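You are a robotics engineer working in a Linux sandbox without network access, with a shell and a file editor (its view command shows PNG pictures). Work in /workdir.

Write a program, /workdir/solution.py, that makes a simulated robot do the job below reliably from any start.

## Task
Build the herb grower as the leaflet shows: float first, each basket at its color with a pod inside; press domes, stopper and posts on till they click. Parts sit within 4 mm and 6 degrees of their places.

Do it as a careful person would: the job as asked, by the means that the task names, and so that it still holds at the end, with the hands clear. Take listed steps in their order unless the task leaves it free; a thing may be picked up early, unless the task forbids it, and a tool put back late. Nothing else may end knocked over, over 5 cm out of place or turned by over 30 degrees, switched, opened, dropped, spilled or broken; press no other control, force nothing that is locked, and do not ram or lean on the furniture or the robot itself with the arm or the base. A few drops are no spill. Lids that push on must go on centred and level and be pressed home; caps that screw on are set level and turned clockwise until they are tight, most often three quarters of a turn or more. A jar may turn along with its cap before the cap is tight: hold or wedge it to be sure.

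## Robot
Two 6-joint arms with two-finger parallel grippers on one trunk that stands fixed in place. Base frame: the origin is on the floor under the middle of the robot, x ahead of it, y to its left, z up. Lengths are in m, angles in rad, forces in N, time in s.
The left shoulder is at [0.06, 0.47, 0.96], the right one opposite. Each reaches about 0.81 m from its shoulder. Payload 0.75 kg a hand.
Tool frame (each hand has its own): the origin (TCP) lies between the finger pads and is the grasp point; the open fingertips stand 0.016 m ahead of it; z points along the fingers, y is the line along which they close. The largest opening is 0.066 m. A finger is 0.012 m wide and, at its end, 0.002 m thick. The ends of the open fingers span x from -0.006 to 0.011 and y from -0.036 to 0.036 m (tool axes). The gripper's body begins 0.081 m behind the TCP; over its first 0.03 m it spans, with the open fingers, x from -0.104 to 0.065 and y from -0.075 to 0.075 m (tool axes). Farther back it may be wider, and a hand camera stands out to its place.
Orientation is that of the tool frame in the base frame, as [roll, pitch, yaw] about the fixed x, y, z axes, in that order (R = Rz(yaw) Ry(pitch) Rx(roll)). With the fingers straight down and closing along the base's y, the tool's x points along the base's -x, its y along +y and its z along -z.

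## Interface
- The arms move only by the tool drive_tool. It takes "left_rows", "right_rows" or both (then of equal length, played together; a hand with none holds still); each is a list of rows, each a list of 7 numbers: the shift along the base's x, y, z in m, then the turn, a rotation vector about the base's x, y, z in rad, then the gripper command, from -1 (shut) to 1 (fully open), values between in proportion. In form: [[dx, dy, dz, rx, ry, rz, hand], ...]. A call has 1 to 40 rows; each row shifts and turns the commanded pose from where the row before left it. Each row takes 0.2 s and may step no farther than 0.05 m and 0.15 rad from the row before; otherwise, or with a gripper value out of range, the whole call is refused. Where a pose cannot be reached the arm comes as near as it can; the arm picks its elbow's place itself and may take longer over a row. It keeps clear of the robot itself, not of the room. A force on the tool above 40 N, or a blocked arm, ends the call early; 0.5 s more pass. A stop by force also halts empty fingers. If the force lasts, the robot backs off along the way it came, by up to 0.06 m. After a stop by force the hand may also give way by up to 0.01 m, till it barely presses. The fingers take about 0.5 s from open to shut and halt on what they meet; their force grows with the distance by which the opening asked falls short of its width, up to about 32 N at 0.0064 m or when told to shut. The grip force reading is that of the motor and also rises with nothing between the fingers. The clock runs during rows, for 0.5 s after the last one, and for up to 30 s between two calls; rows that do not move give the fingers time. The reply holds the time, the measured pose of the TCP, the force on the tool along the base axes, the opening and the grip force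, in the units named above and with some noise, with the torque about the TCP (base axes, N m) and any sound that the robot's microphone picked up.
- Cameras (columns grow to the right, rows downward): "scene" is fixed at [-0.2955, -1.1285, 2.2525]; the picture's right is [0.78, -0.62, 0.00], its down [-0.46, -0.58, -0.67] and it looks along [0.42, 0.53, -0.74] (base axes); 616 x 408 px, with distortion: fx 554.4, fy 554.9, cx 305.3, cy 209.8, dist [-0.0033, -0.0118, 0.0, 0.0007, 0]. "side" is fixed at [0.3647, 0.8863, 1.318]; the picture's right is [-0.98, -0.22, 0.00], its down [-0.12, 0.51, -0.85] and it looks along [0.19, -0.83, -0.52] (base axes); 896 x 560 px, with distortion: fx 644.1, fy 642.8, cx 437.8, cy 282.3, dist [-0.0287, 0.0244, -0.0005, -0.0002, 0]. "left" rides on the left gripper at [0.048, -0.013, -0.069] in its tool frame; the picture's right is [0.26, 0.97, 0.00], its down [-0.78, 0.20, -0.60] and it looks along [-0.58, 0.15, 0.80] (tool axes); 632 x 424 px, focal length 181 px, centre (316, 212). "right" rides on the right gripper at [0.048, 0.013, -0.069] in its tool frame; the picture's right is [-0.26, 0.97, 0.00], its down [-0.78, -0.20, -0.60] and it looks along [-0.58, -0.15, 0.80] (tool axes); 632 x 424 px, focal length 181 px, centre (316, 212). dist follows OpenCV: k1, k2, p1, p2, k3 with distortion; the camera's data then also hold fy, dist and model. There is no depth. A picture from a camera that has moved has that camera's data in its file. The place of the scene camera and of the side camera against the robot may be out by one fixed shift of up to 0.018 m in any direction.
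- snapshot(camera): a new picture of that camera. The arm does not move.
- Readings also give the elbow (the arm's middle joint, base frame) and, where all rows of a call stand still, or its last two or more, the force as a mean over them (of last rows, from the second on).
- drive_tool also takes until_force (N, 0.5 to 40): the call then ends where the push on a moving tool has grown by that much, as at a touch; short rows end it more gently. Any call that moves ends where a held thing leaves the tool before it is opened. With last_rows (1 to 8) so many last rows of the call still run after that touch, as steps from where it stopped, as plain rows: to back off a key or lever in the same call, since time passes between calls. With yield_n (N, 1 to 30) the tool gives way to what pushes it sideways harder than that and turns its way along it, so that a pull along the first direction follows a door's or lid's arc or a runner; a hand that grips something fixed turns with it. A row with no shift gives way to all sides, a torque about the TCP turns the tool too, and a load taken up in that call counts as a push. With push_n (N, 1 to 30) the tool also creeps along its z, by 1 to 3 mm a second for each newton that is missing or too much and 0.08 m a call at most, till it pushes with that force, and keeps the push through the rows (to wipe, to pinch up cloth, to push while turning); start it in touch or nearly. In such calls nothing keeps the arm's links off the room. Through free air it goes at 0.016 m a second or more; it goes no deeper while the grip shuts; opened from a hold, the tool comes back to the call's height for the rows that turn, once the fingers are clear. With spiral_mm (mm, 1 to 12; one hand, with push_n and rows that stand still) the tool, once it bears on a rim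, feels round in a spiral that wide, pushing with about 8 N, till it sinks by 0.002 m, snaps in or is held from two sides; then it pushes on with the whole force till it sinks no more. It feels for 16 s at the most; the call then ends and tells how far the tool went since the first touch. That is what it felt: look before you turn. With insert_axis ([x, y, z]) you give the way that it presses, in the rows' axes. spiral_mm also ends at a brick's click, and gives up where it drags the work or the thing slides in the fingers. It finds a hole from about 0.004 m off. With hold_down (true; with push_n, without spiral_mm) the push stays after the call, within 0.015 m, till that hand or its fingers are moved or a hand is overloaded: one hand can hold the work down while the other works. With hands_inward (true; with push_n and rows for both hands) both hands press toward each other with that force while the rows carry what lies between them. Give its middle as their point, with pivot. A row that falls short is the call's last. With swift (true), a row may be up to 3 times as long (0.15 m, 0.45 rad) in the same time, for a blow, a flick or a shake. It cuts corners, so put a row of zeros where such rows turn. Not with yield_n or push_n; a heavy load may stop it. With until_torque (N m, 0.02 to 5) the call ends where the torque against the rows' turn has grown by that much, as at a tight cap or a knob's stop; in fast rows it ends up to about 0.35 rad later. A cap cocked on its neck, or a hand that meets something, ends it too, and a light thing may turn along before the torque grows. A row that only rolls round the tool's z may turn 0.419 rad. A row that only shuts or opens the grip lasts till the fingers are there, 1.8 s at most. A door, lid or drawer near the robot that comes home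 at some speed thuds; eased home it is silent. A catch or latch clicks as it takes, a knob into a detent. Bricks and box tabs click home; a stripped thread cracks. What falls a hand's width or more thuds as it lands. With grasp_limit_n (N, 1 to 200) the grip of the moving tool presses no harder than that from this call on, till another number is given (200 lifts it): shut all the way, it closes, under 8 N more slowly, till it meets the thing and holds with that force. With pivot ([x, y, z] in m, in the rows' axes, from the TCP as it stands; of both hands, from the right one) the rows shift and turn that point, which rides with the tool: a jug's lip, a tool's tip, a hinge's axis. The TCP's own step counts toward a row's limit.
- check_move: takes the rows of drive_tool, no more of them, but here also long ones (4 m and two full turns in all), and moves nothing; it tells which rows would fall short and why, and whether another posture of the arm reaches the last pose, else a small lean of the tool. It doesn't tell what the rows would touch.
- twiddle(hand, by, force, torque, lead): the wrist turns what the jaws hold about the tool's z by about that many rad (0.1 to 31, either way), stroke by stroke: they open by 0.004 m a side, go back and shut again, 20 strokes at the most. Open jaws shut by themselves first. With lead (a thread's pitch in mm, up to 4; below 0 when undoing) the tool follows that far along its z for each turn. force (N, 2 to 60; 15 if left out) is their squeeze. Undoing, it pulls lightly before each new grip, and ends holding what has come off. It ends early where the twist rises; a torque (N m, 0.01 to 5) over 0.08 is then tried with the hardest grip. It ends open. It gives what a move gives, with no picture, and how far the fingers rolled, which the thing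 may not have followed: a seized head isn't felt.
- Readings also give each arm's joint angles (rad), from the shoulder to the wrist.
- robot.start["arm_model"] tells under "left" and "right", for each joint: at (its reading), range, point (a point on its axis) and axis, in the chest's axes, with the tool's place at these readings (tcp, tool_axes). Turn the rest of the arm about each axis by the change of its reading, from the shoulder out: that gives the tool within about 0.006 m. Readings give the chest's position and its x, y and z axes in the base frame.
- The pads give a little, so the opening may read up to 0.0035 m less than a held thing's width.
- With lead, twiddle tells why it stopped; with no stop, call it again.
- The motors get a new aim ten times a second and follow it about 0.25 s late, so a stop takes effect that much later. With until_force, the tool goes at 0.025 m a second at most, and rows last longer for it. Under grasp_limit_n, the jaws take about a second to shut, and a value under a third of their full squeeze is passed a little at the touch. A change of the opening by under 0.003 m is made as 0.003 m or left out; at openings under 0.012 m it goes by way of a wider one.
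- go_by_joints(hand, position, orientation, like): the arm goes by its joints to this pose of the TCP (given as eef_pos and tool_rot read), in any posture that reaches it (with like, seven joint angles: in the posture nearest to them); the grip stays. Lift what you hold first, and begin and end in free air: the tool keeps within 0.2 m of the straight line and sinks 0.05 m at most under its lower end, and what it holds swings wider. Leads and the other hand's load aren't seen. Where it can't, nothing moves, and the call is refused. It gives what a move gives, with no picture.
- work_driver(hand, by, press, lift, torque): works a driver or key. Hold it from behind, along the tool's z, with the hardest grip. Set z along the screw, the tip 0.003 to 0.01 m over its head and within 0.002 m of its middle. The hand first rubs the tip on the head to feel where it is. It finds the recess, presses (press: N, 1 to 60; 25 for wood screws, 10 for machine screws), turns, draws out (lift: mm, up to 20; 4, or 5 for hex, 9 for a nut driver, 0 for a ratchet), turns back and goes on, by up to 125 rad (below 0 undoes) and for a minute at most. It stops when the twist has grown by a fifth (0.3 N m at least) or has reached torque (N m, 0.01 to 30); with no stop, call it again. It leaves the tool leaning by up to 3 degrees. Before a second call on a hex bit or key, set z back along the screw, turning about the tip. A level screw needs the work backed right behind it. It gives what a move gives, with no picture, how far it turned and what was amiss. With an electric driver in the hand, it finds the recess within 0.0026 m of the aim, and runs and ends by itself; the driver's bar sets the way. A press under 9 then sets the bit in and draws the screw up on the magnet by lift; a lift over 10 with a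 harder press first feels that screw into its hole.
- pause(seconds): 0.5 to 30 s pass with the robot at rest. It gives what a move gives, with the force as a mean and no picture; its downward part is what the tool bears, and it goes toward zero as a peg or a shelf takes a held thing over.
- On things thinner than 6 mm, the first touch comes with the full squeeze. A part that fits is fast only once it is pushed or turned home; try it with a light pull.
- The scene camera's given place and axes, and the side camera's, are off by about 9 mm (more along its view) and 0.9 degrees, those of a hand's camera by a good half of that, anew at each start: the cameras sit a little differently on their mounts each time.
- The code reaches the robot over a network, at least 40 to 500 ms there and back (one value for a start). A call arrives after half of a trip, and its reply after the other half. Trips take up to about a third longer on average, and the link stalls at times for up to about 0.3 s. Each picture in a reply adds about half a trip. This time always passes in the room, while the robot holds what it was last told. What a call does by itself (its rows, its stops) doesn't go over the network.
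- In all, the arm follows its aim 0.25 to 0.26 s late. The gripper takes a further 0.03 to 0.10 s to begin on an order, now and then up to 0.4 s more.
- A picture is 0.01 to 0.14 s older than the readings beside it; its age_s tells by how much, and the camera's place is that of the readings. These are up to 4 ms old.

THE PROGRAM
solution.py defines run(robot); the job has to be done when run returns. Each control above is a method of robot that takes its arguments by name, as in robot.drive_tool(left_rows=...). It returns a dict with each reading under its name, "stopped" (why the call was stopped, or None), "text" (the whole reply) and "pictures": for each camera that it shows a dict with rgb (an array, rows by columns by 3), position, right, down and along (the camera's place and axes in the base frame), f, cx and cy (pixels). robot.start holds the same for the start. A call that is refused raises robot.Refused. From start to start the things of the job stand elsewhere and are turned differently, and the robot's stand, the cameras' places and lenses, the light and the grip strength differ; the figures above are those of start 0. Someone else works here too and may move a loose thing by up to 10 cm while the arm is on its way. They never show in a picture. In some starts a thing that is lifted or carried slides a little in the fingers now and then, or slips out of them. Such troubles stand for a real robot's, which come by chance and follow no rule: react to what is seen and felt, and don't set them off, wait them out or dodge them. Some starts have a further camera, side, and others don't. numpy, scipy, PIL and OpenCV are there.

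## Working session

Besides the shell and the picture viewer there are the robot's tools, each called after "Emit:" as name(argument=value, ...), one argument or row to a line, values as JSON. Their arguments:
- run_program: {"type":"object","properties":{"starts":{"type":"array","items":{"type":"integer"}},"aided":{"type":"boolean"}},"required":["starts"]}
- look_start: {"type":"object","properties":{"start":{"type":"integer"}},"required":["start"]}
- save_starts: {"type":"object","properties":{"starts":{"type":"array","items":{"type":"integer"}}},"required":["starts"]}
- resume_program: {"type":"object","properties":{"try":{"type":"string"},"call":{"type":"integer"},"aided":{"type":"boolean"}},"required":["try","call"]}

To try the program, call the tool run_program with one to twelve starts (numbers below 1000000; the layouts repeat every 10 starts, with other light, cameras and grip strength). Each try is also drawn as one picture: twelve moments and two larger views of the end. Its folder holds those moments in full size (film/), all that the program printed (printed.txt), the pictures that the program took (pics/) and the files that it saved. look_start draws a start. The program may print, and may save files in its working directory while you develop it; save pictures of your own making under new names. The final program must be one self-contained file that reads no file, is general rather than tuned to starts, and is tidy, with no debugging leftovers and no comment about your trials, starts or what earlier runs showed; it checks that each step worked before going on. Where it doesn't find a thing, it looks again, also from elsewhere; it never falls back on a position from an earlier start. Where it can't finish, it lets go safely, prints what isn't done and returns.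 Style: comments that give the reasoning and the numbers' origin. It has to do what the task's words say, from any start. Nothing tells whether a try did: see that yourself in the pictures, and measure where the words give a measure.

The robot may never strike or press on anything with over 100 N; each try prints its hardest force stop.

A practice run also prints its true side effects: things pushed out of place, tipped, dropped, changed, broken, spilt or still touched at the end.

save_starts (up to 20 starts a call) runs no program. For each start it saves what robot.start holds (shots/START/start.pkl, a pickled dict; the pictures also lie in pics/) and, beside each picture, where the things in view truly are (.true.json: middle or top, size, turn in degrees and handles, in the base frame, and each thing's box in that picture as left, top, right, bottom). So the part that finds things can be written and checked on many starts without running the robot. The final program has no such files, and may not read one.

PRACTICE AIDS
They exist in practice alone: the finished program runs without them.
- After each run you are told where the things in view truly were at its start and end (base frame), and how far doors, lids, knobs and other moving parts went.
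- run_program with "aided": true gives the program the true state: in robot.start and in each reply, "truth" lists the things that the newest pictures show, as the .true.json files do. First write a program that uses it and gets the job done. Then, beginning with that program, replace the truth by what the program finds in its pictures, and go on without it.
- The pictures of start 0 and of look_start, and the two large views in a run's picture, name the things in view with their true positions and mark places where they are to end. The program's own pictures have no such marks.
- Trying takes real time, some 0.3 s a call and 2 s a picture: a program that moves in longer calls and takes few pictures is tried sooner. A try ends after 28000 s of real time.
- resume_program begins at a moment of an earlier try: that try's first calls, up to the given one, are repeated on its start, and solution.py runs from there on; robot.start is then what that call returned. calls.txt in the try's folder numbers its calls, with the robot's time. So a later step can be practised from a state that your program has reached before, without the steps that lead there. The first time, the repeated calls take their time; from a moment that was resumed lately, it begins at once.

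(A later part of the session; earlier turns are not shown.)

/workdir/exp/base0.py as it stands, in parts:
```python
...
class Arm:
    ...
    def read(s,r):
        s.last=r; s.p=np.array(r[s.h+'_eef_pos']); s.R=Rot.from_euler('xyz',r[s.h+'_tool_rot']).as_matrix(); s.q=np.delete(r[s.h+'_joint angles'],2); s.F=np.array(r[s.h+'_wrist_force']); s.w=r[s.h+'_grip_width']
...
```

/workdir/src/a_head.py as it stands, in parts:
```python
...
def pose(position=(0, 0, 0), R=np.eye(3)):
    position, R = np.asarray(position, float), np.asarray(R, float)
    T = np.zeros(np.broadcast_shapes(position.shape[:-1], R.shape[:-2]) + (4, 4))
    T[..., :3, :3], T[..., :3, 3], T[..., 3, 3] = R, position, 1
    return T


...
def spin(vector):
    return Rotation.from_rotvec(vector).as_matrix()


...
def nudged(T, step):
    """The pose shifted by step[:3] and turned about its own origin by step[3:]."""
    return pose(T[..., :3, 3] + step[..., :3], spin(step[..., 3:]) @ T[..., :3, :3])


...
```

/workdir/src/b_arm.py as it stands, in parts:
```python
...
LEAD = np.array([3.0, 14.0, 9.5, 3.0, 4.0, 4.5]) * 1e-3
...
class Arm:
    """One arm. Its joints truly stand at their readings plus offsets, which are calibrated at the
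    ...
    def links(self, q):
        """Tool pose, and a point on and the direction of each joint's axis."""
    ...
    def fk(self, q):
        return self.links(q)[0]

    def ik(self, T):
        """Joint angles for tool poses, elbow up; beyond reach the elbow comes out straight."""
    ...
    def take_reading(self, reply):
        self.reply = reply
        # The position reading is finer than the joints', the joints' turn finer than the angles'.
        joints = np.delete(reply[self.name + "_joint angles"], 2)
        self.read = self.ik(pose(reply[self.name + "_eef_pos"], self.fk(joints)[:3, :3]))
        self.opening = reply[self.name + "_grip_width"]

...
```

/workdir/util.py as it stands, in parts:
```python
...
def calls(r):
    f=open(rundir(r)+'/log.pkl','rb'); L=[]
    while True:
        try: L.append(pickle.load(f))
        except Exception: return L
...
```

```bash
cd /workdir; cat runs/006_start0/out.txt | cut -c1-200; ls runs/006_start0 runs/006_start0/pics | head -30; grep -c skip runs/006*/out.txt
```

```text
park left [-2.3  -0.7   3.4  -4.37 -2.47 -5.39] [ -5.18  -7.45  -5.47   5.    12.32 -10.17] [-1. -1.  1. -1.  1. -1.]
park right [-1.2  -0.3   1.3  -7.49 -5.13  3.65] [ 1.11 -7.98  1.99 -4.99 -1.6  -2.89] [ 1. -1.  1.  0. -1.  1.]
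survey left [ 2.3   0.8  -4.2  -1.53  6.91  9.66] [-4.37 13.58  1.06  1.37 -7.84  5.35] [ 1.  1.  1. -1. -1.  1.]
survey left [ -0.1   -0.7   -0.7  -17.3    8.6   -1.51] [-5.71  8.03 -7.7  14.03 13.05 -8.81] [-1.  1. -1.  1.  1. -1.]
survey left [  1.    -1.4    0.   -18.42   1.72   3.4 ] [ -3.45  11.36 -18.23  18.63  12.79   5.95] [ 1.  1. -1.  1.  1. -1.]
survey left [  0.5    4.1   -2.    16.83 -10.52 -10.21] [ -2.15 -10.01  27.32 -16.98 -25.85  -6.88] [ 1. -1.  1. -1. -1. -1.]
survey left [ 0.7  -0.7   1.3   0.82  3.48 23.42] [  7.21   2.53  -9.93 -28.86   5.94  45.35] [-1. -1.  1.  1. -1.  1.]
survey left [-0.6  -0.2   4.   19.32  4.68 -9.75] [  7.85   4.75 -18.83 -16.88  23.68  -6.44] [ 1. -1. -1. -1.  1.  1.]
survey left [-2.7  -4.7  -3.2  -3.91 25.91  4.02] [ 7.12 11.8  -7.41  9.07 14.83 16.14] [ 1. -1.  1.  1. -1. -1.]
survey left [ 3.2   3.   -0.4  31.17  1.13 -6.16] [ -1.87  15.21 -26.64 -15.76  30.15 -15.52] [ 1.  1. -1. -1. -1.  1.]
survey left [-2.4   0.   -0.9   9.94  3.76  7.42] [ 4.97 -0.44  3.85 -5.01  6.   11.57] [ 1.  1. -1.  1.  1.  1.]
skip survey [0.36, 0.05, 1.02] [0.91 0.79 0.49 0.13 1.99 0.78]
survey left [  3.9    3.5    5.6    5.53 -13.15  -9.32] [ -9.28  -5.43  -8.52  -9.11   2.   -21.43] [ 1. -1.  1. -1. -1. -1.]
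near left [ -4.    -3.5   -4.7  -11.48  29.25  10.43] [ 3.23  9.35  3.38 15.17 14.58 10.31] [-1.  1.  1.  1. -1. -1.]
near left [-0.    0.6   1.   -8.18 -8.91  2.16] [ -4.89  -7.16   8.22   8.99 -10.67  -7.89] [-1.  1. -1.  1. -1. -1.]
   fine 0 [-1.5  -0.1  -0.4  -0.85  8.52  1.13] [-0.21  1.28 -0.54  2.01  7.67 -0.22] dq [ 4.89  7.16 -8.22 -8.99 10.67  7.89] rev [1 0 0 1 1 1]
   fine 1 [ 0.01  0.99  0.31  4.4   3.03 -6.85] [-0.39  1.03 -2.99 -5.    5.37 -4.39] dq [ -3.5  -10.37  12.43  -2.01 -10.46  -3.49] rev [1 1 1 0 1 1]
   fine 2 [ 1.17  0.14 -0.33 -0.52 -5.57  0.  ] [-0.59  0.73  0.11  0.01 -6.43 -0.59] dq [ 1.59  3.53 -4.12  5.   -2.82  5.59] rev [1 1 1 1 0 1]
   fine 3 [-3.99 -1.76 -1.79 -1.51  8.6   8.84] [ 3.94 -1.86 10.91  3.01 -0.65 10.93] dq [  2.83  41.81   6.92  -0.01 -43.14   2.83] rev [0 0 1 0 0 0]
near left [ 0.3   3.4  -2.2   6.82 -7.48  4.38] [ -3.46   0.27   9.63 -12.09 -15.9    8.71] [-1.  1. -1. -1. -1.  1.]
   fine 0 [-0.9  -2.3  -2.   -0.91  2.53 -6.54] [ 3.56  1.65  3.72  2.11 -3.37 -3.58] dq [ 3.46 -0.27 -9.63 12.09 15.9  -8.71] rev [1 0 0 1 1 1]
   fine 1 [ 1.1  -0.68  1.58  0.28 -2.05  0.83] [ 1.4   0.41 -6.13 -0.89  4.    2.15] dq [ -3.94   3.12 -10.44  -1.73   5.25   2.75] rev [1 0 0 1 0 1]
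   fine 2 [-1.34  0.71 -2.42 -1.26  6.42  6.57] [-1.16  2.96  2.01  0.67  1.9   5.09] dq [  0.29 -10.12  21.97  -0.48  -9.83   1.05] rev [0 1 1 0 1 0]
   fine 3 [ 0.05  1.31  1.89  5.03 -2.08 -9.07] [-1.62 -4.6   2.41 -2.88 -0.54 -9.73] dq [ -5.15  27.96   6.92  -3.89 -42.14  -4.46] rev [0 1 0 0 0 1]
near left [ -1.8   -1.6    0.9  -11.02  25.46   4.26] [ -1.33   9.13 -18.74  10.86  34.83   2.21] [-1. -1.  1.  1.  1. -1.]
   fine 0 [ 0.4  -0.1  -0.1   1.89  3.99 -3.78] [ 0.9   4.14 -7.17 -2.29  7.22 -1.26] dq [  1.33  -9.13  18.74 -10.86 -34.83  -2.21] rev [1 0 0 1 1 0]
   fine 1 [-0.16  0.37 -0.43 -1.46 -2.89  0.83] [-1.33 -1.74  4.8   1.86 -5.84 -1.85] dq [-1.74 -7.47 11.48  2.35 -8.12  0.3 ] rev [1 0 0 1 0 0]
   fine 2 [ 0.76 -0.58  1.06  1.63 -6.91  2.66] [ 1.89 -3.52  2.44 -1.8  -6.27  4.68] dq [  6.52  19.85 -32.67  -2.43  15.02   8.2 ] rev [1 1 1 1 1 1]
   fine 3 [-0.89 -0.09 -1.03 -2.36  2.44 -1.53] [-0.76  0.45  3.13  2.79 -0.84 -3.62] dq [ -9.05  28.98  17.47   4.29 -38.11 -17.32] rev [1 0 1 1 1 1]
near left [ 3.5   0.7   5.5  27.58 11.02 -6.21] [ 10.83  16.57 -38.71 -26.74  37.46   8.93] [ 1. -1.  1. -1.  1.  1.]
near left [ 2.   -0.   -3.3  11.7  -2.88  4.37] [  1.14  11.93  -8.81 -10.36   3.95   4.91] [ 1.  1. -1. -1.  1.  1.]
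near left [-2.2   1.2  -0.5  -2.96  9.97  0.65] [-1.98 -4.68  9.14 11.11 -0.29 -5.4 ] [ 1.  1.  1.  1. -1. -1.]
   fine 0 [ 1.3  -1.2   0.4  -7.86 -2.65 -0.21] [-1.63  0.72 -1.83  3.92 -6.7  -2.82] dq [  1.98   4.68  -9.14 -11.11   0.29   5.4 ] rev [0 0 1 1 0 1]
   fine 1 [-0.42  0.65 -0.13  7.5  -1.14 -2.26] [ 1.87  0.55 -0.85 -6.4   5.25  1.51] dq [ 4.58  7.7  -8.34 -4.48  8.66  5.89] rev [0 0 0 0 1 0]
   fine 2 [-0.76  1.49 -2.   -2.28  2.18 -7.78] [ -2.68  -3.37  13.06   5.46 -10.71 -11.91] dq [-2.08 -4.29  3.38  6.5  -4.06 -1.86] rev [1 1 1 1 1 1]
   fine 3 [ 0.61 -0.17  1.01 -0.31  4.9   3.32] [-1.93  2.16 -8.22  4.75  9.07 -1.19] dq [ -0.44  27.69  18.06  -7.61 -44.79  13.67] rev [0 1 0 1 0 1]
near left [ 2.4   0.6   1.4  -5.88 -8.69  2.18] [ -2.93  -2.61   3.12  -4.03 -10.52   3.22] [-1.  1. -1. -1. -1.  1.]
   fine 0 [-0.8  -0.5   0.5   2.47 -4.49 -3.77] [ 2.77 -2.86  4.73 -5.89 -3.12  1.45] dq [ 2.93  2.61 -3.12  4.03 10.52 -3.22] rev [1 0 0 1 1 1]
   fine 1 [-1.86  0.54 -4.9   5.14  8.12  2.86] [1.43 5.28 4.27 0.48 0.74 4.4 ] dq [-2.56 -5.17 13.84  3.73 -7.02  2.18] rev [1 1 1 0 1 1]
   fine 2 [ 1.14 -0.26  3.67 -0.64  0.55 -3.35] [ -1.88  -0.29 -12.16   5.55  10.69 -10.15] dq [ -1.13  12.52 -47.54   4.28  23.98 -12.15] rev [0 1 1 0 1 1]
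   fine 3 [-0.56  0.3  -0.67 -5.83 -2.54  4.54] [  0.22  -4.74  12.69  -2.5  -12.36   9.6 ] dq [  4.66  22.97  46.92 -18.38 -65.51  32.19] rev [1 0 1 1 1 1]
skip near [0.48 0.05 0.88] [ 0.85  1.09  0.39 -0.2   1.66  1.53]
near left [  0.3   -3.3    5.5   -3.62 -10.69   7.06] [  6.34   4.6  -25.31  -6.38  11.81  12.29] [ 1. -1. -1.  1.  1.  1.]
park left [ -3.5   -0.3    4.1  -10.37   1.48  -0.76] [-12.12  -6.49  -8.54   9.    20.43 -12.11] [-1. -1.  1.  1.  1. -1.]
survey right [ 1.9  -0.8  -4.3  -9.8  16.55 -6.38] [ 2.77 19.24 -4.78 -9.66  3.35 10.49] [ 1.  1.  1. -1. -1.  1.]
survey right [ 0.1   2.    0.5  22.33  8.11  0.02] [ -4.88   7.6  -11.12  19.01  17.92  -6.97] [-1.  1. -1.  1.  1. -1.]
survey right [ 0.    0.6  -1.   16.39 -1.48 -1.9 ] [-4.98  0.4   4.6  16.43 -1.94 -0.09] [ 1.  1. -1.  1.  1. -1.]
survey right [  0.3   -3.    -1.7  -22.77  -8.09   5.34] [  2.54  -5.46  19.07 -24.04 -16.15   0.44] [ 1. -1.  1. -1. -1. -1.]
survey right [  0.7    1.2    0.3    2.34   1.41 -25.44] [  7.96   1.8   -4.03 -27.36  -2.33  47.17] [-1. -1.  1.  1. -1.  1.]
survey right [  0.1   -1.8    4.   -21.09   9.95  12.31] [  3.35   8.9  -25.34 -16.89  30.15 -14.82] [ 1. -1. -1. -1.  1.  1.]
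survey right [-2.5   5.6  -1.7   5.41 26.2   1.16] [  7.82  14.32 -15.85  11.01  21.59  13.49] [ 1. -1.  1.  1. -1. -1.]
survey right [  4.2   -2.7   -0.6  -28.38   3.2    2.78] [ -3.31  19.35 -32.96 -13.03  32.45 -13.94] [ 1.  1. -1. -1. -1.  1.]
survey right [-3.2   1.   -1.3  -2.78  6.1  -6.29] [ 4.78 -3.83 11.1   1.99 -0.85 11.38] [ 1.  1. -1.  1.  1.  1.]
skip survey [0.36, -0.05, 1.02] [0.91 0.78 0.5  0.13 1.99 0.78]
survey right [  3.2   -4.1    6.9   -5.2  -19.44   2.58] [ -5.54  -9.3   -6.68 -16.05   3.91 -10.69] [ 1. -1.  1. -1. -1. -1.]
near right [-3.6   2.1  -6.1   2.89 26.5  -7.17] [ 1.9  12.24  3.39 14.78  6.94  4.62] [-1.  1.  1.  1. -1. -1.]
near right [-0.3   0.9   0.7   8.99 -5.54  1.62] [-0.63 -5.82  6.97  7.01 -9.74 -5.65] [-1.  1. -1.  1. -1. -1.]
   fine 0 [-0.5  -0.9  -0.7  -4.9   7.05  0.95] [-0.65  3.61 -3.28 -2.    8.08 -0.65] dq [ 0.63  5.82 -6.97 -7.01  9.74  5.65] rev [1 0 0 1 1 1]
   fine 1 [ -0.69   0.7   -0.17   3.83  -2.25 -10.46] [ 0.91 -2.8   5.26  3.   -6.05  9.9 ] dq [  3.5   -7.55  13.32   2.   -14.18   3.5 ] rev [0 1 1 1 1 0]
   fine 2 [ 0.83 -1.02  0.6  -1.32  3.14  8.  ] [ -2.9    2.05  -5.68   0.     7.03 -10.9 ] dq [ -0.97  14.92 -16.3   -3.     4.97  -9.96] rev [1 1 1 1 1 1]
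   fine 3 [-1.71 -0.75 -0.7  -6.45  4.19  0.63] [ 1.93 -0.41  3.49 -5.    3.33  3.93] dq [  4.83  27.79  22.26  -0.   -53.46  12.83] rev [1 0 1 0 1 1]
near right [-0.8   0.3  -3.1  18.8   8.77  0.16] [ -6.96   3.61   5.23  23.15  -5.08 -15.07] [-1.  1. -1.  1.  1. -1.]
   fine 0 [ 0.7  -0.5   0.9  -7.32 -5.27 -3.71] [ 2.11 -1.41 -0.78 -9.82 -1.08  8.94] dq [  6.96  -3.61  -5.23 -23.15   5.08  15.07] rev [1 1 0 1 0 1]
   fine 1 [-0.49  0.89 -0.54  3.63  1.19  7.2 ] [ 0.23  0.32  1.46  4.82 -1.23 -8.66] dq [ -4.45  10.33  -4.87  10.12  -2.05 -11.56] rev [1 1 0 1 1 1]
   fine 2 [-1.08 -1.51 -2.65 -5.01  7.63 -2.58] [-1.13  3.82  1.89 -2.9   2.94  2.55] dq [  0.57 -12.79   5.11  -5.05   7.07   9.88] rev [0 1 1 1 1 1]
   fine 3 [ 0.31  0.56  1.49  4.53  0.53 -0.75] [-0.85 -0.96 -3.35  4.89  3.59 -1.71] dq [ -3.65  26.55  28.06   5.07 -62.86 -11.62] rev [0 1 0 1 1 1]
near right [  1.8   -0.2    1.2  -14.44  -9.87   0.67] [  3.99   2.32  -6.13 -22.76  -1.05  10.93] [-1.  1. -1. -1. -1.  1.]
   fine 0 [-2.3  -1.   -4.6   0.66 13.91 -1.55] [-1.8   3.22  5.52  5.97  4.34 -2.42] dq [ -3.99  -2.32   6.13  22.76   1.05 -10.93] rev [0 1 1 1 1 1]
   fine 1 [  3.1    1.41   2.96   2.68 -16.32  -4.45] [  2.34   0.7   -6.    -7.79 -10.65  10.89] dq [ 3.39 -3.29 -8.65 -6.85 -1.07  4.3 ] rev [1 0 1 1 1 1]
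   fine 2 [-0.45  0.59  2.59  5.38 -2.42 -0.66] [-0.06 -6.36  4.05  5.01 -1.55 -0.75] dq [ -3.93   6.98  -4.43   9.    13.3  -13.24] rev [1 1 0 1 1 1]
   fine 3 [-1.18 -1.01 -2.9  -6.6   8.15 -0.53] [ 0.22  3.85 -0.18 -5.32  6.15  2.43] dq [  4.1   29.76  36.84 -11.73 -62.39  11.79] rev [1 0 1 1 1 1]
near right [-1.3  -1.   -0.5   2.18  4.93 -2.14] [-1.91 -2.98  6.48  5.02 -0.13 -1.57] [ 1. -1.  1.  1.  1. -1.]
   fine 0 [ 0.4  -0.7   1.7   1.6  -2.07 -3.29] [-1.39 -3.59  0.88 -0.19  0.06  2.06] dq [ 1.91  2.98 -6.48 -5.02  0.13  1.57] rev [0 1 1 1 0 1]
   fine 1 [ 0.43  1.    0.68  3.01 -4.72 -3.28] [ 1.58 -1.2   0.92 -1.12 -5.47  5.28] dq [-1.53  1.36 -3.05  1.13  4.44 -5.27] rev [1 0 0 1 0 1]
   fine 2 [ 0.55 -0.24 -0.34  1.37 -3.44  3.65] [-1.21 -0.37  2.61  1.45 -5.74 -5.83] dq [ 3.93  1.83 -4.56 -0.99  8.28  1.35] rev [1 0 0 1 0 1]
   fine 3 [-2.07 -1.05 -0.77 -2.62  3.15  5.39] [-0.22 -4.2   9.56  1.14 -1.14 -6.39] dq [ -5.19  32.19  31.54   3.11 -59.93  -5.24] rev [1 0 1 1 1 1]
near right [-1.5   0.3   0.4   7.51 10.62 -1.92] [-2.63 -1.32  1.14 13.72  4.21 -5.38] [ 1. -1.  1.  1.  1. -1.]
   fine 0 [ 1.6   0.3   1.7   1.26  0.85 -0.6 ] [ -2.14   2.58 -10.48   1.6    7.89  -1.68] dq [  2.63   1.32  -1.14 -13.72  -4.21   5.38] rev [0 1 1 1 1 1]
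   fine 1 [-0.89 -1.12 -1.6  -0.35 -0.39 -0.32] [-0.45 -2.64 10.28 -0.35 -7.73 -0.42] dq [ 1.15 -4.74  8.15 -1.63 -3.36  0.95] rev [0 1 1 0 0 0]
   fine 2 [ 1.23  1.07  1.53  0.   -6.17 -0.87] [ 1.75  0.31 -5.83 -4.5   0.46  4.28] dq [ 1.4   6.82 -6.37  0.48 -0.4   0.89] rev [0 1 1 0 0 0]
   fine 3 [-1.74 -1.23 -0.53  1.6   4.24  2.37] [-1.47 -4.45  9.82  4.85 -2.7  -5.97] dq [ -6.24  20.68  31.12   6.3  -46.44 -11.93] rev [1 0 1 1 0 1]
near right [ -0.2   -1.8    2.5  -16.75  -2.63   3.26] [  4.3   -2.14  -5.56 -17.02  13.16   4.99] [-1. -1.  1. -1.  1.  1.]
park right [ -0.5    3.3    3.6    6.04 -11.7   -5.25] [  3.7  -10.38  -3.79   9.99   5.57   9.72] [-1. -1.  1.  1.  1. -1.]
runs/006_start0:
calls.txt
film
film.png
log.pkl
out.txt
pics
printed.txt
solution.py

runs/006_start0/pics:
000_left.json
000_left.png
000_right.json
000_right.png
000_scene.json
000_scene.png
000_side.json
000_side.png
008_left.json
008_left.png
010_left.json
010_left.png
013_left.json
013_left.png
015_left.json
015_left.png
018_left.json
018_left.png
021_left.json
runs/006_start0/out.txt:3
runs/006_start1/out.txt:3
runs/006_start2/out.txt:6
runs/006_start8/out.txt:2
```

```bash
cd /workdir; cat sfm.py kinfit.py
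```

```text
"""Offline structure from motion: true camera poses of the hand pictures of a run."""
from util import *
import sys, scipy.sparse as sp, scipy.sparse.linalg as spl
def rot(v): return cv2.Rodrigues(np.asarray(v,float))[0]
def run(r,sel=None):
    P=[p for p in pics(r) if p['cam'] in('left','right')]
    if sel: P=[p for i,p in enumerate(P) if sel(i,p)]
    sift=cv2.SIFT_create(1500,contrastThreshold=0.015,enable_precise_upscale=True)
    for p in P:
        g=cv2.cvtColor(p['rgb'],cv2.COLOR_RGB2GRAY)
        dark=cv2.morphologyEx((g<28).astype(np.uint8),cv2.MORPH_OPEN,np.ones((7,7)))
        m=1-cv2.dilate(dark,np.ones((15,15)))
        k,d=sift.detectAndCompute(g,m)
        p['uv']=np.array([a.pt for a in k]); d=np.sqrt(d/d.sum(1,keepdims=True)); p['d']=d
        p['R']=np.array([p['right'],p['down'],p['along']]).T; u,_,v=np.linalg.svd(p['R']); p['R']=u@v; p['t']=np.array(p['position']); p['R0']=p['R'].copy(); p['t0']=p['t'].copy()
        p['n']=(p['uv']-[p['cx']-.5,p['cy']-.5])/p['f']
    off=np.cumsum([0]+[len(p['uv']) for p in P]); par=np.arange(off[-1])
    def find(a):
        while par[a]!=a: par[a]=par[par[a]]; a=par[a]
        return a
    for i,a in enumerate(P):
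        for j in range(i):
            b=P[j]
            if a['along']@b['along']<0.45: continue
            S=a['d']@b['d'].T; m=S.argmax(1); top=np.partition(S,-2,1)[:,-2:]
            d1=np.sqrt(np.maximum(2-2*top[:,1],0)); d2=np.sqrt(np.maximum(2-2*top[:,0],0))
            g=np.where((d1<0.75*d2)&(S.argmax(0)[m]==np.arange(len(m))))[0]
            if len(g)<15: continue
            E,inl=cv2.findEssentialMat(a['n'][g],b['n'][m[g]],np.eye(3),cv2.USAC_MAGSAC,0.999,0.8/180)
            if inl is None or inl.sum()<15: continue
            for k in g[inl.ravel()>0]: par[find(off[i]+k)]=find(off[j]+m[k])
    root=np.array([find(a) for a in range(off[-1])]); cam=np.repeat(np.arange(len(P)),np.diff(off)); N=np.vstack([p['n'] for p in P])
    order=np.argsort(root); groups=np.split(order,np.where(np.diff(root[order]))[0]+1)
    groups=[g for g in groups if len(g)>=3 and len(set(cam[g]))==len(g)]
    Rs=np.array([p['R'] for p in P]); ts=np.array([p['t'] for p in P])
    def tri(groups):
        X=[];G=[]
        for g in groups:
            d=np.einsum('nij,nj->ni',Rs[cam[g]],np.c_[N[g],np.ones(len(g))]); d/=np.linalg.norm(d,axis=1)[:,None]
            if np.ptp(ts[cam[g]],axis=0).max()<0.05: continue
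            A=np.eye(3)-d[:,:,None]*d[:,None,:]; x=np.linalg.solve(A.sum(0)+1e-9*np.eye(3),np.einsum('nij,nj->i',A,ts[cam[g]]))
            z=((x-ts[cam[g]])*Rs[cam[g],:,2]).sum(1)
            if z.min()>0.06 and z.max()<5: X.append(x);G.append(g)
        return np.array(X),G
    for rnd,sc in enumerate([8,3,1,0.5,0.4]):
        X,G=tri(groups); o=np.concatenate(G); pi=np.repeat(np.arange(len(G)),[len(g) for g in G]); ci=cam[o]; nC=len(P)
        for it in range(6):
            d=X[pi]-ts[ci]; Y=np.einsum('nji,nj->ni',Rs[ci],d); z=np.maximum(Y[:,2],0.03); e=(Y[:,:2]/z[:,None]-N[o])*180.6
            Jp=np.zeros((len(o),2,3)); Jp[:,0,0]=Jp[:,1,1]=180.6/z; Jp[:,:,2]=-180.6*Y[:,:2]/z[:,None]**2
            JX=np.einsum('nak,njk->naj',Jp,Rs[ci]); Jw=np.cross(JX,d[:,None,:])
            en=np.linalg.norm(e,axis=1); w=np.sqrt(1/(1+(en/sc)**2))/0.3
            V=np.concatenate([-JX,Jw,JX],2)*w[:,None,None]
            cols=np.c_[ci[:,None]*6+np.arange(6),nC*6+pi[:,None]*3+np.arange(3)]
            J=sp.csr_matrix((V.ravel(),(np.repeat(np.arange(2*len(o)),9),np.repeat(cols,2,0).ravel())),shape=(2*len(o),nC*6+3*len(X)))
            pw=np.r_[np.tile([1/0.01**2]*3+[1/0.08**2]*3,nC),np.full(3*len(X),1.0)]
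            pe=np.r_[np.concatenate([np.r_[ts[k]-P[k]['t0'],Rot.from_matrix(Rs[k]@P[k]['R0'].T).as_rotvec()] for k in range(nC)]),np.zeros(3*len(X))]
            H=(J.T@J+sp.diags(pw)).tocsc(); g=J.T@(e*w[:,None]).ravel()+pw*pe
            n=nC*6; B=H[n:,n:]; Bb=np.array([[B.diagonal(b-a)[min(a,b)::3] for b in range(3)] for a in range(3)]).transpose(2,0,1)
            Bi=sp.bsr_matrix((np.linalg.inv(Bb),np.arange(len(X)),np.arange(len(X)+1))).tocsr(); C=H[:n,n:]
            dc=-np.linalg.solve((H[:n,:n]-C@Bi@C.T).toarray(),g[:n]-C@(Bi@g[n:])); dX=-Bi@(g[n:]+C.T@dc)
            dc=dc.reshape(-1,6); ts+=dc[:,:3]; Rs=Rot.from_rotvec(dc[:,3:]).as_matrix()@Rs; X+=dX.reshape(-1,3)
        print(sc,len(X),len(o),np.median(en))
    for k,p in enumerate(P):
        p['R']=Rs[k];p['t']=ts[k];p['nobs']=int(((ci==k)&(en<1)).sum())
        for a in('rgb','d','uv','n'): del p[a]
    good=np.bincount(pi,en<0.7)>=np.maximum(3,0.8*np.bincount(pi))
    pickle.dump((P,X[good]),open(rundir(r)+'/sfm.pkl','wb'))
    return P,X[good]
if __name__=='__main__':
    P,X=run(int(sys.argv[1]))
    print([p['nobs'] for p in P])
    for p in P[::3]: print(p['cam'],p['nobs'],np.round((p['t']-p['t0'])*1000,1),np.round(np.degrees(Rot.from_matrix(p['R']@p['R0'].T).as_rotvec()),2),np.round(np.degrees(Rot.from_matrix(p['R0'].T@p['R']).as_rotvec()),2))
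from util import *
import sys
exec(open('/workdir/exp/base0.py').read())
from scipy.optimize import least_squares
r=int(sys.argv[1])
P,X=pickle.load(open(rundir(r)+'/sfm.pkl','rb')); L=calls(r)
def chain(hand,q,dl=np.zeros(3)):
    s=SG[hand]; A=Rz(s*q[0]); B=A@Ry(q[1]); o=SH[hand]; e=o+B@np.array([0.06,0,0.3])*(1+dl[0]/L1)
    C=B@Ry(q[2]); w=e+C[:,2]*(L2+dl[1]); E=C@Rz(s*q[3]); F=E@Ry(q[4]); R=F@Rz(s*q[5]); p=w+R[:,2]*L3
    return p,R,np.array([o,o,e,w,w,w]),np.array([[0,0,s],A[:,1],A[:,1],s*C[:,2],E[:,1],s*R[:,2]])
# given camera place against the readings
for h in('left','right'):
    Q=[p for p in P if p['cam']==h]; A=[];b=[];A2=[];b2=[]
    for p in Q:
        R=Rot.from_euler('xyz',p['read'][h+'_tool_rot']).as_matrix(); A.append(np.c_[R,np.eye(3)]); b.append(p['position']-p['read'][h+'_eef_pos'])
    x=np.linalg.lstsq(np.vstack(A),np.concatenate(b),rcond=None)[0]; print(h,'given mount, shift',x*1000,np.std(np.vstack(A)@x-np.concatenate(b))*1000)
    Rm=Rot.from_matrix([Rot.from_euler('xyz',p['read'][h+'_tool_rot']).as_matrix().T@p['R0'] for p in Q]).mean().as_matrix()
    for p in Q:
        q=np.delete(p['read'][h+'_joint angles'],2); p['qr']=q
        R=p['R0']@Rm.T; p['q']=ik(h,p['t0']-R@x[:3]-x[3:],R); p['Rm']=Rm; p['tm']=x[:3]
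        prev=[np.delete(c[2][h+'_joint angles'],2) for c in L[:p['call']] if h+'_joint angles' in c[2]]
        p['dir']=np.zeros(6)
        for j in range(6):
            for a in prev[::-1]:
                if abs(a[j]-q[j])>0.02: p['dir'][j]=np.sign(q[j]-a[j]); break
        tp,R,O,Ax=chain(h,p['q'])
        ms=[(1,(O[1]+O[2])/2,0.8),(2,(O[2]+O[3])/2,0.8),(5,tp-0.11*R[:,2],0.9)]
        p['g']=np.array([sum(np.cross(c-O[j],[0,0,-9.81*m])@Ax[j] for k,c,m in ms if k>=j) for j in range(6)])
        p['tau']=np.array([np.cross(tp-O[j],p['read'][h+'_wrist_force'])@Ax[j]+Ax[j]@p['read'][h+'_ft_torque'] for j in range(6)])
    print('  q from cam - q read',np.mean([p['q']-p['qr'] for p in Q],0),np.std([p['q']-p['qr'] for p in Q],0))
    print('  Rm',Rm.T)
P=[p for p in P if p['nobs']>=30]
names=['off','mt','mr','sag','back','dl','base','tau','gain','gsign']
size=dict(off=6,mt=3,mr=3,sag=6,back=6,dl=3,base=6,tau=6,gain=6,gsign=6)
def fit(use,show=False):
    n=sum(size[k] for k in use)
    def unpack(x,h):
        v=x[7+(h=='right')*n:][:n]; d={k:np.zeros(size[k]) for k in names}; i=0
        for k in use: d[k]=v[i:i+size[k]]; i+=size[k]
        return d
    def res(x):
        G=rot(x[:3]); out=[]; U={h:unpack(x,h) for h in SG}
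        for p in P:
            h=p['cam']; d=U[h]
            tp,R,_,_=chain(h,p['q']+d['off']+d['sag']*p['g']*.1+d['back']*p['dir']+d['tau']*p['tau']*.1+d['gain']*p['q']+d['gsign']*np.tanh(p['g']/0.05),d['dl'])
            B=rot(d['base'][3:]); tp=SH[h]+d['base'][:3]+B@(tp-SH[h]); R=B@R
            t=tp+R@(p['tm']+d['mt']); Rc=R@rot(d['mr'])@p['Rm']
            c=np.array([.5,0,.9]); tw=c+(1+x[6])*G@(p['t']-c)+x[3:6]
            out.append(np.r_[(t-tw)/0.0005,rotvec(Rc@(G@p['R']).T)/0.002])
        return np.r_[np.concatenate(out),x/0.05]
    s=least_squares(res,np.zeros(7+2*n),loss='soft_l1',f_scale=1.5); e=s.fun[:6*len(P)].reshape(-1,6)
    print(use)
    for h in SG:
        m=np.array([p['cam']==h for p in P]); print('   ',h,'rms mm',np.sqrt((e[m,:3]**2).mean(0))*.5,'deg',np.sqrt((e[m,3:]**2).mean(0))*.002/D)
        if show:
            for k,v in unpack(s.x,h).items():
                if k in use: print('        ',k,v*1000)
    if show: print(s.x[:7])
    return s.x
b=['off','mt','mr']
fit(b,True); fit(b+['sag']); fit(b+['back']); fit(b+['tau']);fit(b+['gain']);fit(b+['dl','base']); fit(b+['sag','back','gsign'],True); fit(names,True)
```

```bash
mkdir -p /workdir/dev && cd /workdir && cat > dev/core.py <<'EOF'
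import sys,glob,pickle,os,time
sys.path.insert(0,'/workdir')
def load(*names):
    return ''.join(open(f'/workdir/src/{n}.py').read() for n in names)
class FakeRobot:
    def __init__(s,start): s.start=start
EOF
cat > dev/servo2.py <<'EOF'
from core import *
from util import *
exec(load('a_head','b_arm','c_view'))
from scipy.optimize import least_squares
D={}
for d in sorted(glob.glob('/workdir/runs/006_*')):
    L=calls(d); R=FakeRobot(L[0][2])
    for h in('left','right'):
        a=Arm(R,h); T0=a.fk(a.read); q0=a.read.copy(); rows=[];ends=[];reads=[]
        for name,kw,rep in L:
            if name=='drive_tool' and h+'_rows' in kw:
                rows+=kw[h+'_rows']; ends.append(len(rows)); a.take_reading(rep); reads.append(a.read)
                if rep['stopped'] or 'reach' in rep['text']: print('!!',rep['text'][:200])
        rows=np.array(rows); P=np.vstack([np.zeros(3),np.cumsum(rows[:,:3],0)]); Q=[np.eye(3)]
        for r in rows: Q.append(spin(r[3:6])@Q[-1])
        D[d[-1],h]=dict(a=a,T0=T0,q0=q0,P=P,Q=np.array(Q),ends=np.array(ends),reads=np.array(reads))
        print(d[-1],h,q0,L[0][2][h+'_tool_rot'])
def grav(a,q):
    T,O,A=a.links(q); out=[]
    ms=[(1,(O[...,1,:]+O[...,2,:])/2,0.8),(2,(O[...,2,:]+O[...,3,:])/2,0.8),(5,T[...,:3,3]-0.11*T[...,:3,2],0.9)]
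    return np.stack([sum((np.cross(c-O[...,j,:],[0,0,-9.81*m])*A[...,j,:]).sum(-1) for k,c,m in ms if k>=j) for j in range(6)],-1)
def sim(d,x):
    a=d['a']; T0=nudged(d['T0'],x[:6]); C=a.ik(pose(T0[:3,3]+d['P'],d['Q']@T0[:3,:3])); g=grav(a,C)
    lead=x[6:12]+x[12:18]*np.abs(g); mid=C+x[18:24]*g+x[24:30]; q=d['q0'].copy(); out=[]; dr=[]; s=np.zeros(6)
    for m,l in zip(mid,lead):
        n=np.clip(q,m-l,m+l); q=n; out.append(q); dr.append((m-q)/l)
    e=d['ends']; return np.array(out)[e],np.array(dr)[e],g[e],C[e]
pickle.dump({k:{a:b for a,b in v.items() if a!='a'} for k,v in D.items()},open('/tmp/sv.pkl','wb'))
for k,d in D.items():
    x0=np.r_[np.zeros(6),LEAD,np.zeros(18)]
    w=np.r_[np.full(12,.05),np.array([1e3,.3,.3,.3,.3,1e3]),np.array([1e3,.1,.1,.1,.1,1e3]),np.full(6,1e2)]
    s=least_squares(lambda x:np.r_[(sim(d,x)[0]-d['reads']).ravel(),(x-x0)*w],x0,loss='soft_l1',f_scale=0.002,x_scale=1e-3)
    q,dr,g,C=sim(d,s.x); e=(q-d['reads'])*1000; x=s.x*1000
    np.set_printoptions(precision=1)
    print(k,'rms',e.std(0),'med',np.median(abs(e),0),'\n   init',x[:6],'lead',x[6:12],'+|g|',x[12:18],'sag',x[18:24],'g mean',abs(g).mean(0))
    d['x']=s.x
d=D['0','left']; q,dr,g,C=sim(d,d['x']); 
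for i in range(len(q)): print(((d['reads']-C)[i]*1000),((d['reads']-q)[i]*1000),dr[i],g[i])
EOF
cd dev && python servo2.py
```

```text
0 left [ 0.9123  0.3177  1.2169 -0.      1.6224  0.9073] [3.129, -0.009, 3.138]
0 right [-0.842   0.0222  1.4183 -0.      1.7135 -0.84  ] [3.133, -0.009, 3.138]
1 left [ 0.9369  0.4349  1.2607 -0.      1.4624  0.9319] [3.129, -0.009, 3.136]
1 right [ 0.6978  0.0804  1.4733 -0.      1.6013  0.6948] [-3.133, -0.009, -3.14]
2 left [0.9633 0.5516 1.0693 0.     1.539  0.9583] [3.128, -0.011, 3.136]
2 right [-0.9663  0.0382  1.6764 -0.      1.4564 -0.9643] [3.119, -0.016, 3.14]
8 left [ 0.8757  0.1247  1.2932 -0.      1.7362  0.8737] [3.131, -0.007, 3.14]
8 right [-0.5797  0.0761  1.8186 -0.002   1.2753 -0.5797] [3.128, -0.022, 3.14]
('0', 'left') rms [1.4 2.  4.2 2.6 4.  3.6] med [0.9 1.4 2.9 2.  2.2 2.2] 
   init [ -0.2  -0.3   8.8 -15.3 -11.5   0.5] lead [2.5 4.1 7.7 2.3 3.  3.2] +|g| [ 0.   1.2 -0.1  3.1  5.  -0. ] sag [-0.   2.6  2.3  7.  -0.6 -0. ] g mean [0.  7.4 3.8 0.1 0.1 0. ]
('0', 'right') rms [1.8 2.  3.3 2.7 4.1 4.2] med [0.9 1.3 1.8 1.8 2.2 2.8] 
   init [  0.5   1.    5.1 -14.4 -10.5   0.1] lead [ 2.9  2.3 15.9  1.1  2.9  4. ] +|g| [-0.   1.5 -2.4  3.8 -1.1  0. ] sag [-0.   2.6  1.9 -0.5 10.8  0. ] g mean [0.  7.4 3.8 0.  0.2 0. ]
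('1', 'left') rms [2.7 2.5 3.8 2.5 3.7 3.6] med [1.4 1.7 1.8 1.6 2.5 2.5] 
   init [  0.9   0.1  10.2 -17.9 -12.1   0.9] lead [ 1.6  3.8 16.   2.1  2.   3.2] +|g| [-0.   1.3 -2.9 -0.3  4.   0. ] sag [-0.   2.6  2.1  8.8 -0.3 -0. ] g mean [0.  7.4 3.8 0.1 0.1 0. ]
('1', 'right') rms [1.9 2.3 3.8 2.4 3.7 4. ] med [1.5 1.3 2.4 1.3 2.  2.5] 
   init [ -0.3   0.2   6.9  11.9 -13.6  -0. ] lead [ 2.8  5.3 13.   1.9  2.8  2.3] +|g| [-0.   1.2 -1.8  0.9 -2.4  0. ] sag [-0.   2.9  1.4 10.3  8.6 -0. ] g mean [0.  7.4 3.8 0.1 0.2 0. ]
('2', 'left') rms [1.9 2.3 4.4 2.5 3.6 3.3] med [1.1 1.3 2.1 1.3 1.8 2.4] 
   init [  0.3  -1.1  11.3 -20.2 -12.9  -1.9] lead [ 3.1  6.2 17.8  2.9  1.2  3.4] +|g| [ 0.   1.1 -3.   6.8 -1.8  0. ] sag [-0.   2.6  1.9  0.4  8.8  0. ] g mean [0.  7.9 3.8 0.1 0.1 0. ]
('2', 'right') rms [1.5 3.  4.1 1.9 4.1 3.3] med [0.9 1.8 3.1 1.1 3.1 2.2] 
   init [  0.9  -0.9   6.1 -14.8 -11.2   1.5] lead [ 2.5  1.4 -7.1  2.1  3.   2.2] +|g| [-0.   1.6  3.6 -2.8  4.1 -0. ] sag [ 0.   2.6  2.  14.8  9.   0. ] g mean [0.  7.8 3.9 0.1 0.2 0. ]
('8', 'left') rms [1.7 2.5 3.6 3.4 3.8 3.9] med [0.9 1.2 1.8 2.4 2.  3. ] 
   init [  0.2   0.5   6.4 -13.5 -10.9  -1.9] lead [ 2.2  4.8 12.8  1.4  2.7  2.1] +|g| [-0.   1.1 -1.6 -2.8 -0.6  0. ] sag [ 0.   2.4  2.5 13.8 -1.6  0. ] g mean [0.  6.5 3.6 0.1 0.1 0. ]
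('8', 'right') rms [1.4 2.3 5.  2.4 3.8 3.4] med [1.  1.8 2.8 1.7 2.  2.4] 
   init [  1.6  -1.4   6.3  -9.6 -15.2  -1.4] lead [ 2.9  7.1 19.5  2.2  2.7  3.5] +|g| [ 0.   0.9 -3.  -0.4  2.9  0. ] sag [ 0.   2.6  2.  10.1  6.2  0. ] g mean [0.  7.9 3.9 0.1 0.2 0. ]
[-0.9 13.2 20.9  1.8 -7.5 -1.4] [-0.2  1.4  4.4  2.  -4.4 -0.2] [ 0.3  0.5 -1.   0.1  1.   0.4] [ 0.   6.9  3.8 -0.   0.   0. ]
[ 3.1 13.1  1.6  0.5 -2.  -1.6] [ 0.6 -0.2  0.2  2.8  1.  -4.8] [-1. -1.  1.  1.  1. -1.] [ 0.   2.4  3.8 -0.   0.  -0. ]
[-3.8  0.7  2.5  3.3  1.4 -0.8] [-1.3  0.3  0.8  0.8 -2.2  2.4] [ 1.  1.  1. -1. -1.  1.] [0.  3.4 3.9 0.  0.1 0. ]
[ 2.2  3.3 19.4 -0.3 -6.3  5.5] [-0.3  0.2  2.9  2.1 -3.2  2.3] [-1.  1. -1.  1.  1. -1.] [ 0.   5.5  3.8 -0.   0.   0. ]
[-2.6 12.1  3.6 -3.   4.2 11.4] [ -0.1   5.  -12.6   0.6   7.5   8.2] [ 1.  1. -1.  1.  1. -1.] [ 0.   8.5  3.7 -0.1 -0.1 -0. ]
[-3.5 33.4  4.9  4.7 -0.3  4.2] [-0.9 -0.6  2.9  0.3 -4.3  0.9] [ 1. -1.  1. -1. -1. -1.] [ 0.   7.9  4.   0.2  0.2 -0. ]
[-2.1 34.5 -0.2 -2.3  7.1 -5.7] [ 0.4  0.4 -2.9  0.8  1.8 -2.5] [ 1. -1.  1.  1. -1.  1.] [ 0.   7.9  4.3 -0.1  0.5 -0. ]
[-1.9 29.9 11.   2.1 -1.7 -4. ] [ 0.6 -1.4 -5.6 -1.8  1.6 -0.7] [ 1. -1. -1. -1.  1.  1.] [0.  7.2 3.9 0.2 0.  0. ]
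[-1.7 27.6  8.  -4.9 -2.2  8. ] [ 0.9 -2.7  6.2 -0.2 -5.9  4.8] [ 1. -1.  1.  1. -1. -1.] [ 0.   6.9  4.  -0.2  0.2  0. ]
[-2.8  6.5 16.7  6.1  5.9 -6.6] [-0.3  0.2 -0.6  2.2  1.3 -3.4] [ 1.  1. -1. -1. -1.  1.] [ 0.   7.9  4.2  0.2  0.4 -0. ]
[-1.3  5.2 18.8 -4.8 -3.1 -4.3] [ 1.2 -1.6  2.4 -2.5  0.  -1.1] [ 1.  1. -1.  1.  1.  1.] [0.  8.3 3.8 0.  0.  0. ]
[-5.2 23.2  1.2  4.9  5.9 -0.4] [-2.7  1.2 -0.7 -0.4  2.  -3.6] [ 1. -1.  1. -1. -1. -1.] [0.  4.7 4.  0.3 0.2 0. ]
[ 5.8  3.5  1.4 -6.   3.   9.2] [ 3.3  1.1 -0.  -3.7 -0.3  5.9] [-1.  1.  1.  1. -1. -1.] [ 0.   4.9  3.8 -0.   0.1  0. ]
[ 0.7  2.7 16.6  0.4 -4.1  3.2] [-1.8 -2.1  1.5  2.8 -7.2 -0. ] [-1.  1. -1.  1. -1. -1.] [ 0.   6.8  3.2 -0.   0.   0. ]
[-5.5  4.  16.   8.3 -4.5 -5.7] [-3.  -0.9  1.   6.  -1.4 -2.5] [ 1.  1. -1. -1.  1.  1.] [ 0.   6.8  3.2  0.   0.  -0. ]
[ 0.1 32.8 -5.6  3.2  8.8 -1.1] [-2.4  3.5 -5.6  0.9  5.6 -4.4] [-1. -1.  1. -1. -1. -1.] [0.  6.6 3.2 0.  0.  0. ]
[ -6.6   5.6  13.1  -2.4   2.7 -11.1] [-4.1  0.8 -1.9 -0.1 -0.5 -7.9] [ 1.  1. -1.  1. -1.  1.] [ 0.   6.8  3.2 -0.   0.   0. ]
[-2.6  4.7  3.6  0.6  2.4 -0.2] [-0.1 -0.2  4.1  2.9 -0.6  3. ] [ 1.  1.  1.  1. -1.  1.] [ 0.   6.8  3.  -0.   0.   0. ]
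[ 3.3 31.4 12.  -1.2  0.9  4.5] [ 0.8  1.7 -3.3 -3.6  4.2  1.2] [-1. -1. -1. -1.  1. -1.] [ 0.   6.8  3.3  0.   0.  -0. ]
[-1.9  4.2 20.   0.4  2.2 -1.3] [-3.5 -2.9  3.7 -2.7 -1.8  1.9] [-0.7  1.  -1.  -1.  -1.   1. ] [0.  8.5 3.7 0.1 0.2 0. ]
[-4.3  5.6 24.2 -3.3 -9.4  3.7] [-1.8 -1.6  7.9 -1.3 -5.1  0.5] [ 1.  1. -1.  1.  1. -1.] [0.  8.5 3.7 0.1 0.2 0. ]
[ 3.   5.9 18.2  1.9 -5.3 -3.2] [ 0.5 -1.3  1.8 -1.2 -1.   0.1] [-1.  1. -1. -1.  1.  1.] [ 0.   8.6  3.8  0.1  0.2 -0. ]
[ 1.9 36.6  1.8  2.4  4.2  2.2] [-0.3  0.6  0.5 -0.8  0.1  5.4] [-0.9 -1.   1.  -1.  -1.   1. ] [ 0.   8.4  3.8  0.1  0.2 -0. ]
[ 1.5  5.8  1.  -1.3  4.9  2. ] [-1.  -1.3  0.  -4.4  0.9 -1.2] [-1.  1.  1. -1. -1. -1.] [0.  8.5 3.6 0.1 0.2 0. ]
[-4.4 34.4 21.2 -3.2 -7.6 -1.8] [-1.9 -1.9  4.8 -1.2 -3.2  1.4] [ 1. -1. -1.  1.  1.  1.] [ 0.   8.5  3.8  0.1  0.2 -0. ]
[ 1.5 32.6  1.9 -5.1 -3.2  4. ] [-1.  -1.2  1.  -2.  -0.   0.7] [-1. -1.  1.  1.  1. -1.] [ 0.   7.8  3.6 -0.1  0.  -0. ]
[-3.6 36.8 -5.5 -1.4 12.3  3. ] [-1.   3.  -6.4 -3.4  9.1 -0.3] [ 1. -1.  1. -1. -1. -1.] [ 0.   7.8  3.6 -0.1  0.   0. ]
[ 1.  35.  -0.7 -5.5  6.4  0.9] [-1.5  1.4 -1.6 -2.4  3.2 -1.8] [-1.  -1.   1.   1.  -1.  -0.8] [ 0.   7.8  3.6 -0.1  0.   0. ]
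[-3.   3.8 20.1 -1.1 -7.5 -3.3] [-0.5 -2.6  4.2 -3.1 -4.2 -0. ] [ 1.  1. -1. -1.  1.  1.] [ 0.   8.   3.6 -0.1  0.   0. ]
[ 2.2  5.5  2.3 -4.4  0.3  2.1] [-0.3 -0.9  1.7 -1.4 -2.8 -1.1] [-1.  1.  1.  1. -1. -1.] [ 0.   8.   3.5 -0.1  0.   0. ]
[-4.5 33.4  6.3  3.4 -4.2 -5.7] [-2.  -0.4  3.2  1.3 -1.  -2.4] [ 1.  -1.   0.7 -1.   1.   1. ] [ 0.   7.8  3.6 -0.1  0.  -0. ]
[-2.5 24.7 -0.3  1.3 -1.1 -6.6] [ 0.   2.2 -1.9 -1.4  2.4 -3.4] [ 1. -1.  1. -1.  1.  1.] [0.  4.8 3.9 0.  0.1 0. ]
[-2.8  9.7  9.6  2.   3.1 -3.8] [-0.3  3.1 -7.  -1.   6.5 -0.5] [ 1.  1. -1. -1.  1.  1.] [ 0.   8.1  3.9  0.1  0.1 -0. ]
[-1.8  6.9 -3.4 -4.  10.3 10.7] [ 0.7  0.2 -4.7 -1.9  6.6  7.4] [ 1.  1.  1.  1. -1. -1.] [0.  8.2 3.7 0.  0.2 0. ]
[-3.4  7.2 14.1  6.   3.8 -1.1] [-0.9  0.4 -2.3  3.2  0.2  2.2] [ 1.   1.  -1.  -1.  -0.9  1. ] [ 0.   8.3  3.8  0.   0.2 -0. ]
[-1.6  7.8 13.1 -0.3  1.1  0.4] [ 0.9  1.  -3.2 -3.2  5.   3.7] [ 1.  1. -1. -1.  1.  1.] [0.  8.3 3.8 0.1 0.2 0. ]
[ 1.8 32.   8.  -1.1 -2.1 -2.4] [-0.7 -3.2  6.6  1.1 -5.9 -5.6] [-1. -1.  1.  1. -1. -1.] [0.  8.2 3.8 0.  0.2 0. ]
[ -0.2   8.3  -3.6   9.6   8.2 -12.5] [-2.7  1.4 -4.7  6.8  4.5 -9.2] [-1.  1.  1. -1. -1.  1.] [ 0.   8.3  3.7  0.1  0.2 -0. ]
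[-2.3 38.8 13.1  0.6 -0.8  1.6] [ 0.2  3.5 -3.4 -2.3  3.3 -1.7] [ 1. -1. -1. -1.  1. -1.] [0.  8.2 3.8 0.1 0.2 0. ]
[ 0.  10.2 11.5  8.   5.6 -5.2] [-2.5  2.  -5.5  4.1  1.2 -2. ] [-1.  1. -1. -1. -1.  1.] [0.  9.3 4.  0.2 0.3 0. ]
[-3.2  7.2 16.4 -3.8 -5.7  5. ] [-0.7 -0.9 -0.6 -2.1 -1.   1.8] [ 1.  1. -1.  1.  1. -1.] [0.  9.3 4.  0.2 0.3 0. ]
[ 4.2 40.3  2.1 -3.6  2.8  0.7] [ 1.7  1.4  0.2 -1.8 -1.6  3.9] [-1. -1.  1.  1. -1.  1.] [ 0.   9.2  4.   0.2  0.3 -0. ]
[ 2.4 11.9  9.   2.3  5.6 -0.9] [-0.1  3.7 -8.1  4.  10.4 -4.2] [-1.  1. -1.  1.  1. -1.] [ 0.   9.3  4.1  0.2  0.3 -0. ]
[-3.5  8.6 -0.1  5.9  2.5 -0.3] [-1.   0.4 -1.9  2.  -1.8  3. ] [ 1.  1.  1. -1. -1.  1.] [0.  9.3 4.  0.2 0.3 0. ]
[ 0.6 38.2 21.9 -0.2 -5.5  5.2] [-1.9 -0.9  4.8  1.5 -0.7  2. ] [-1. -1. -1.  1.  1. -1.] [ 0.   9.2  4.1  0.2  0.3 -0. ]
[-1.3 29.6 18.7 -6.2 -9.7 -1.6] [ 1.2 -4.7  2.  -4.1 -6.2  1.7] [ 1. -1. -1.  1.  1.  1.] [0.  8.  3.9 0.1 0.1 0. ]
[ 1.4 11.   3.  -2.4 -3.4  2.2] [-1.1 -2.3  1.6 -0.  -0.3 -1. ] [-1. -1.  1.  1.  1. -1.] [ 0.   2.4  3.8 -0.   0.  -0. ]
```

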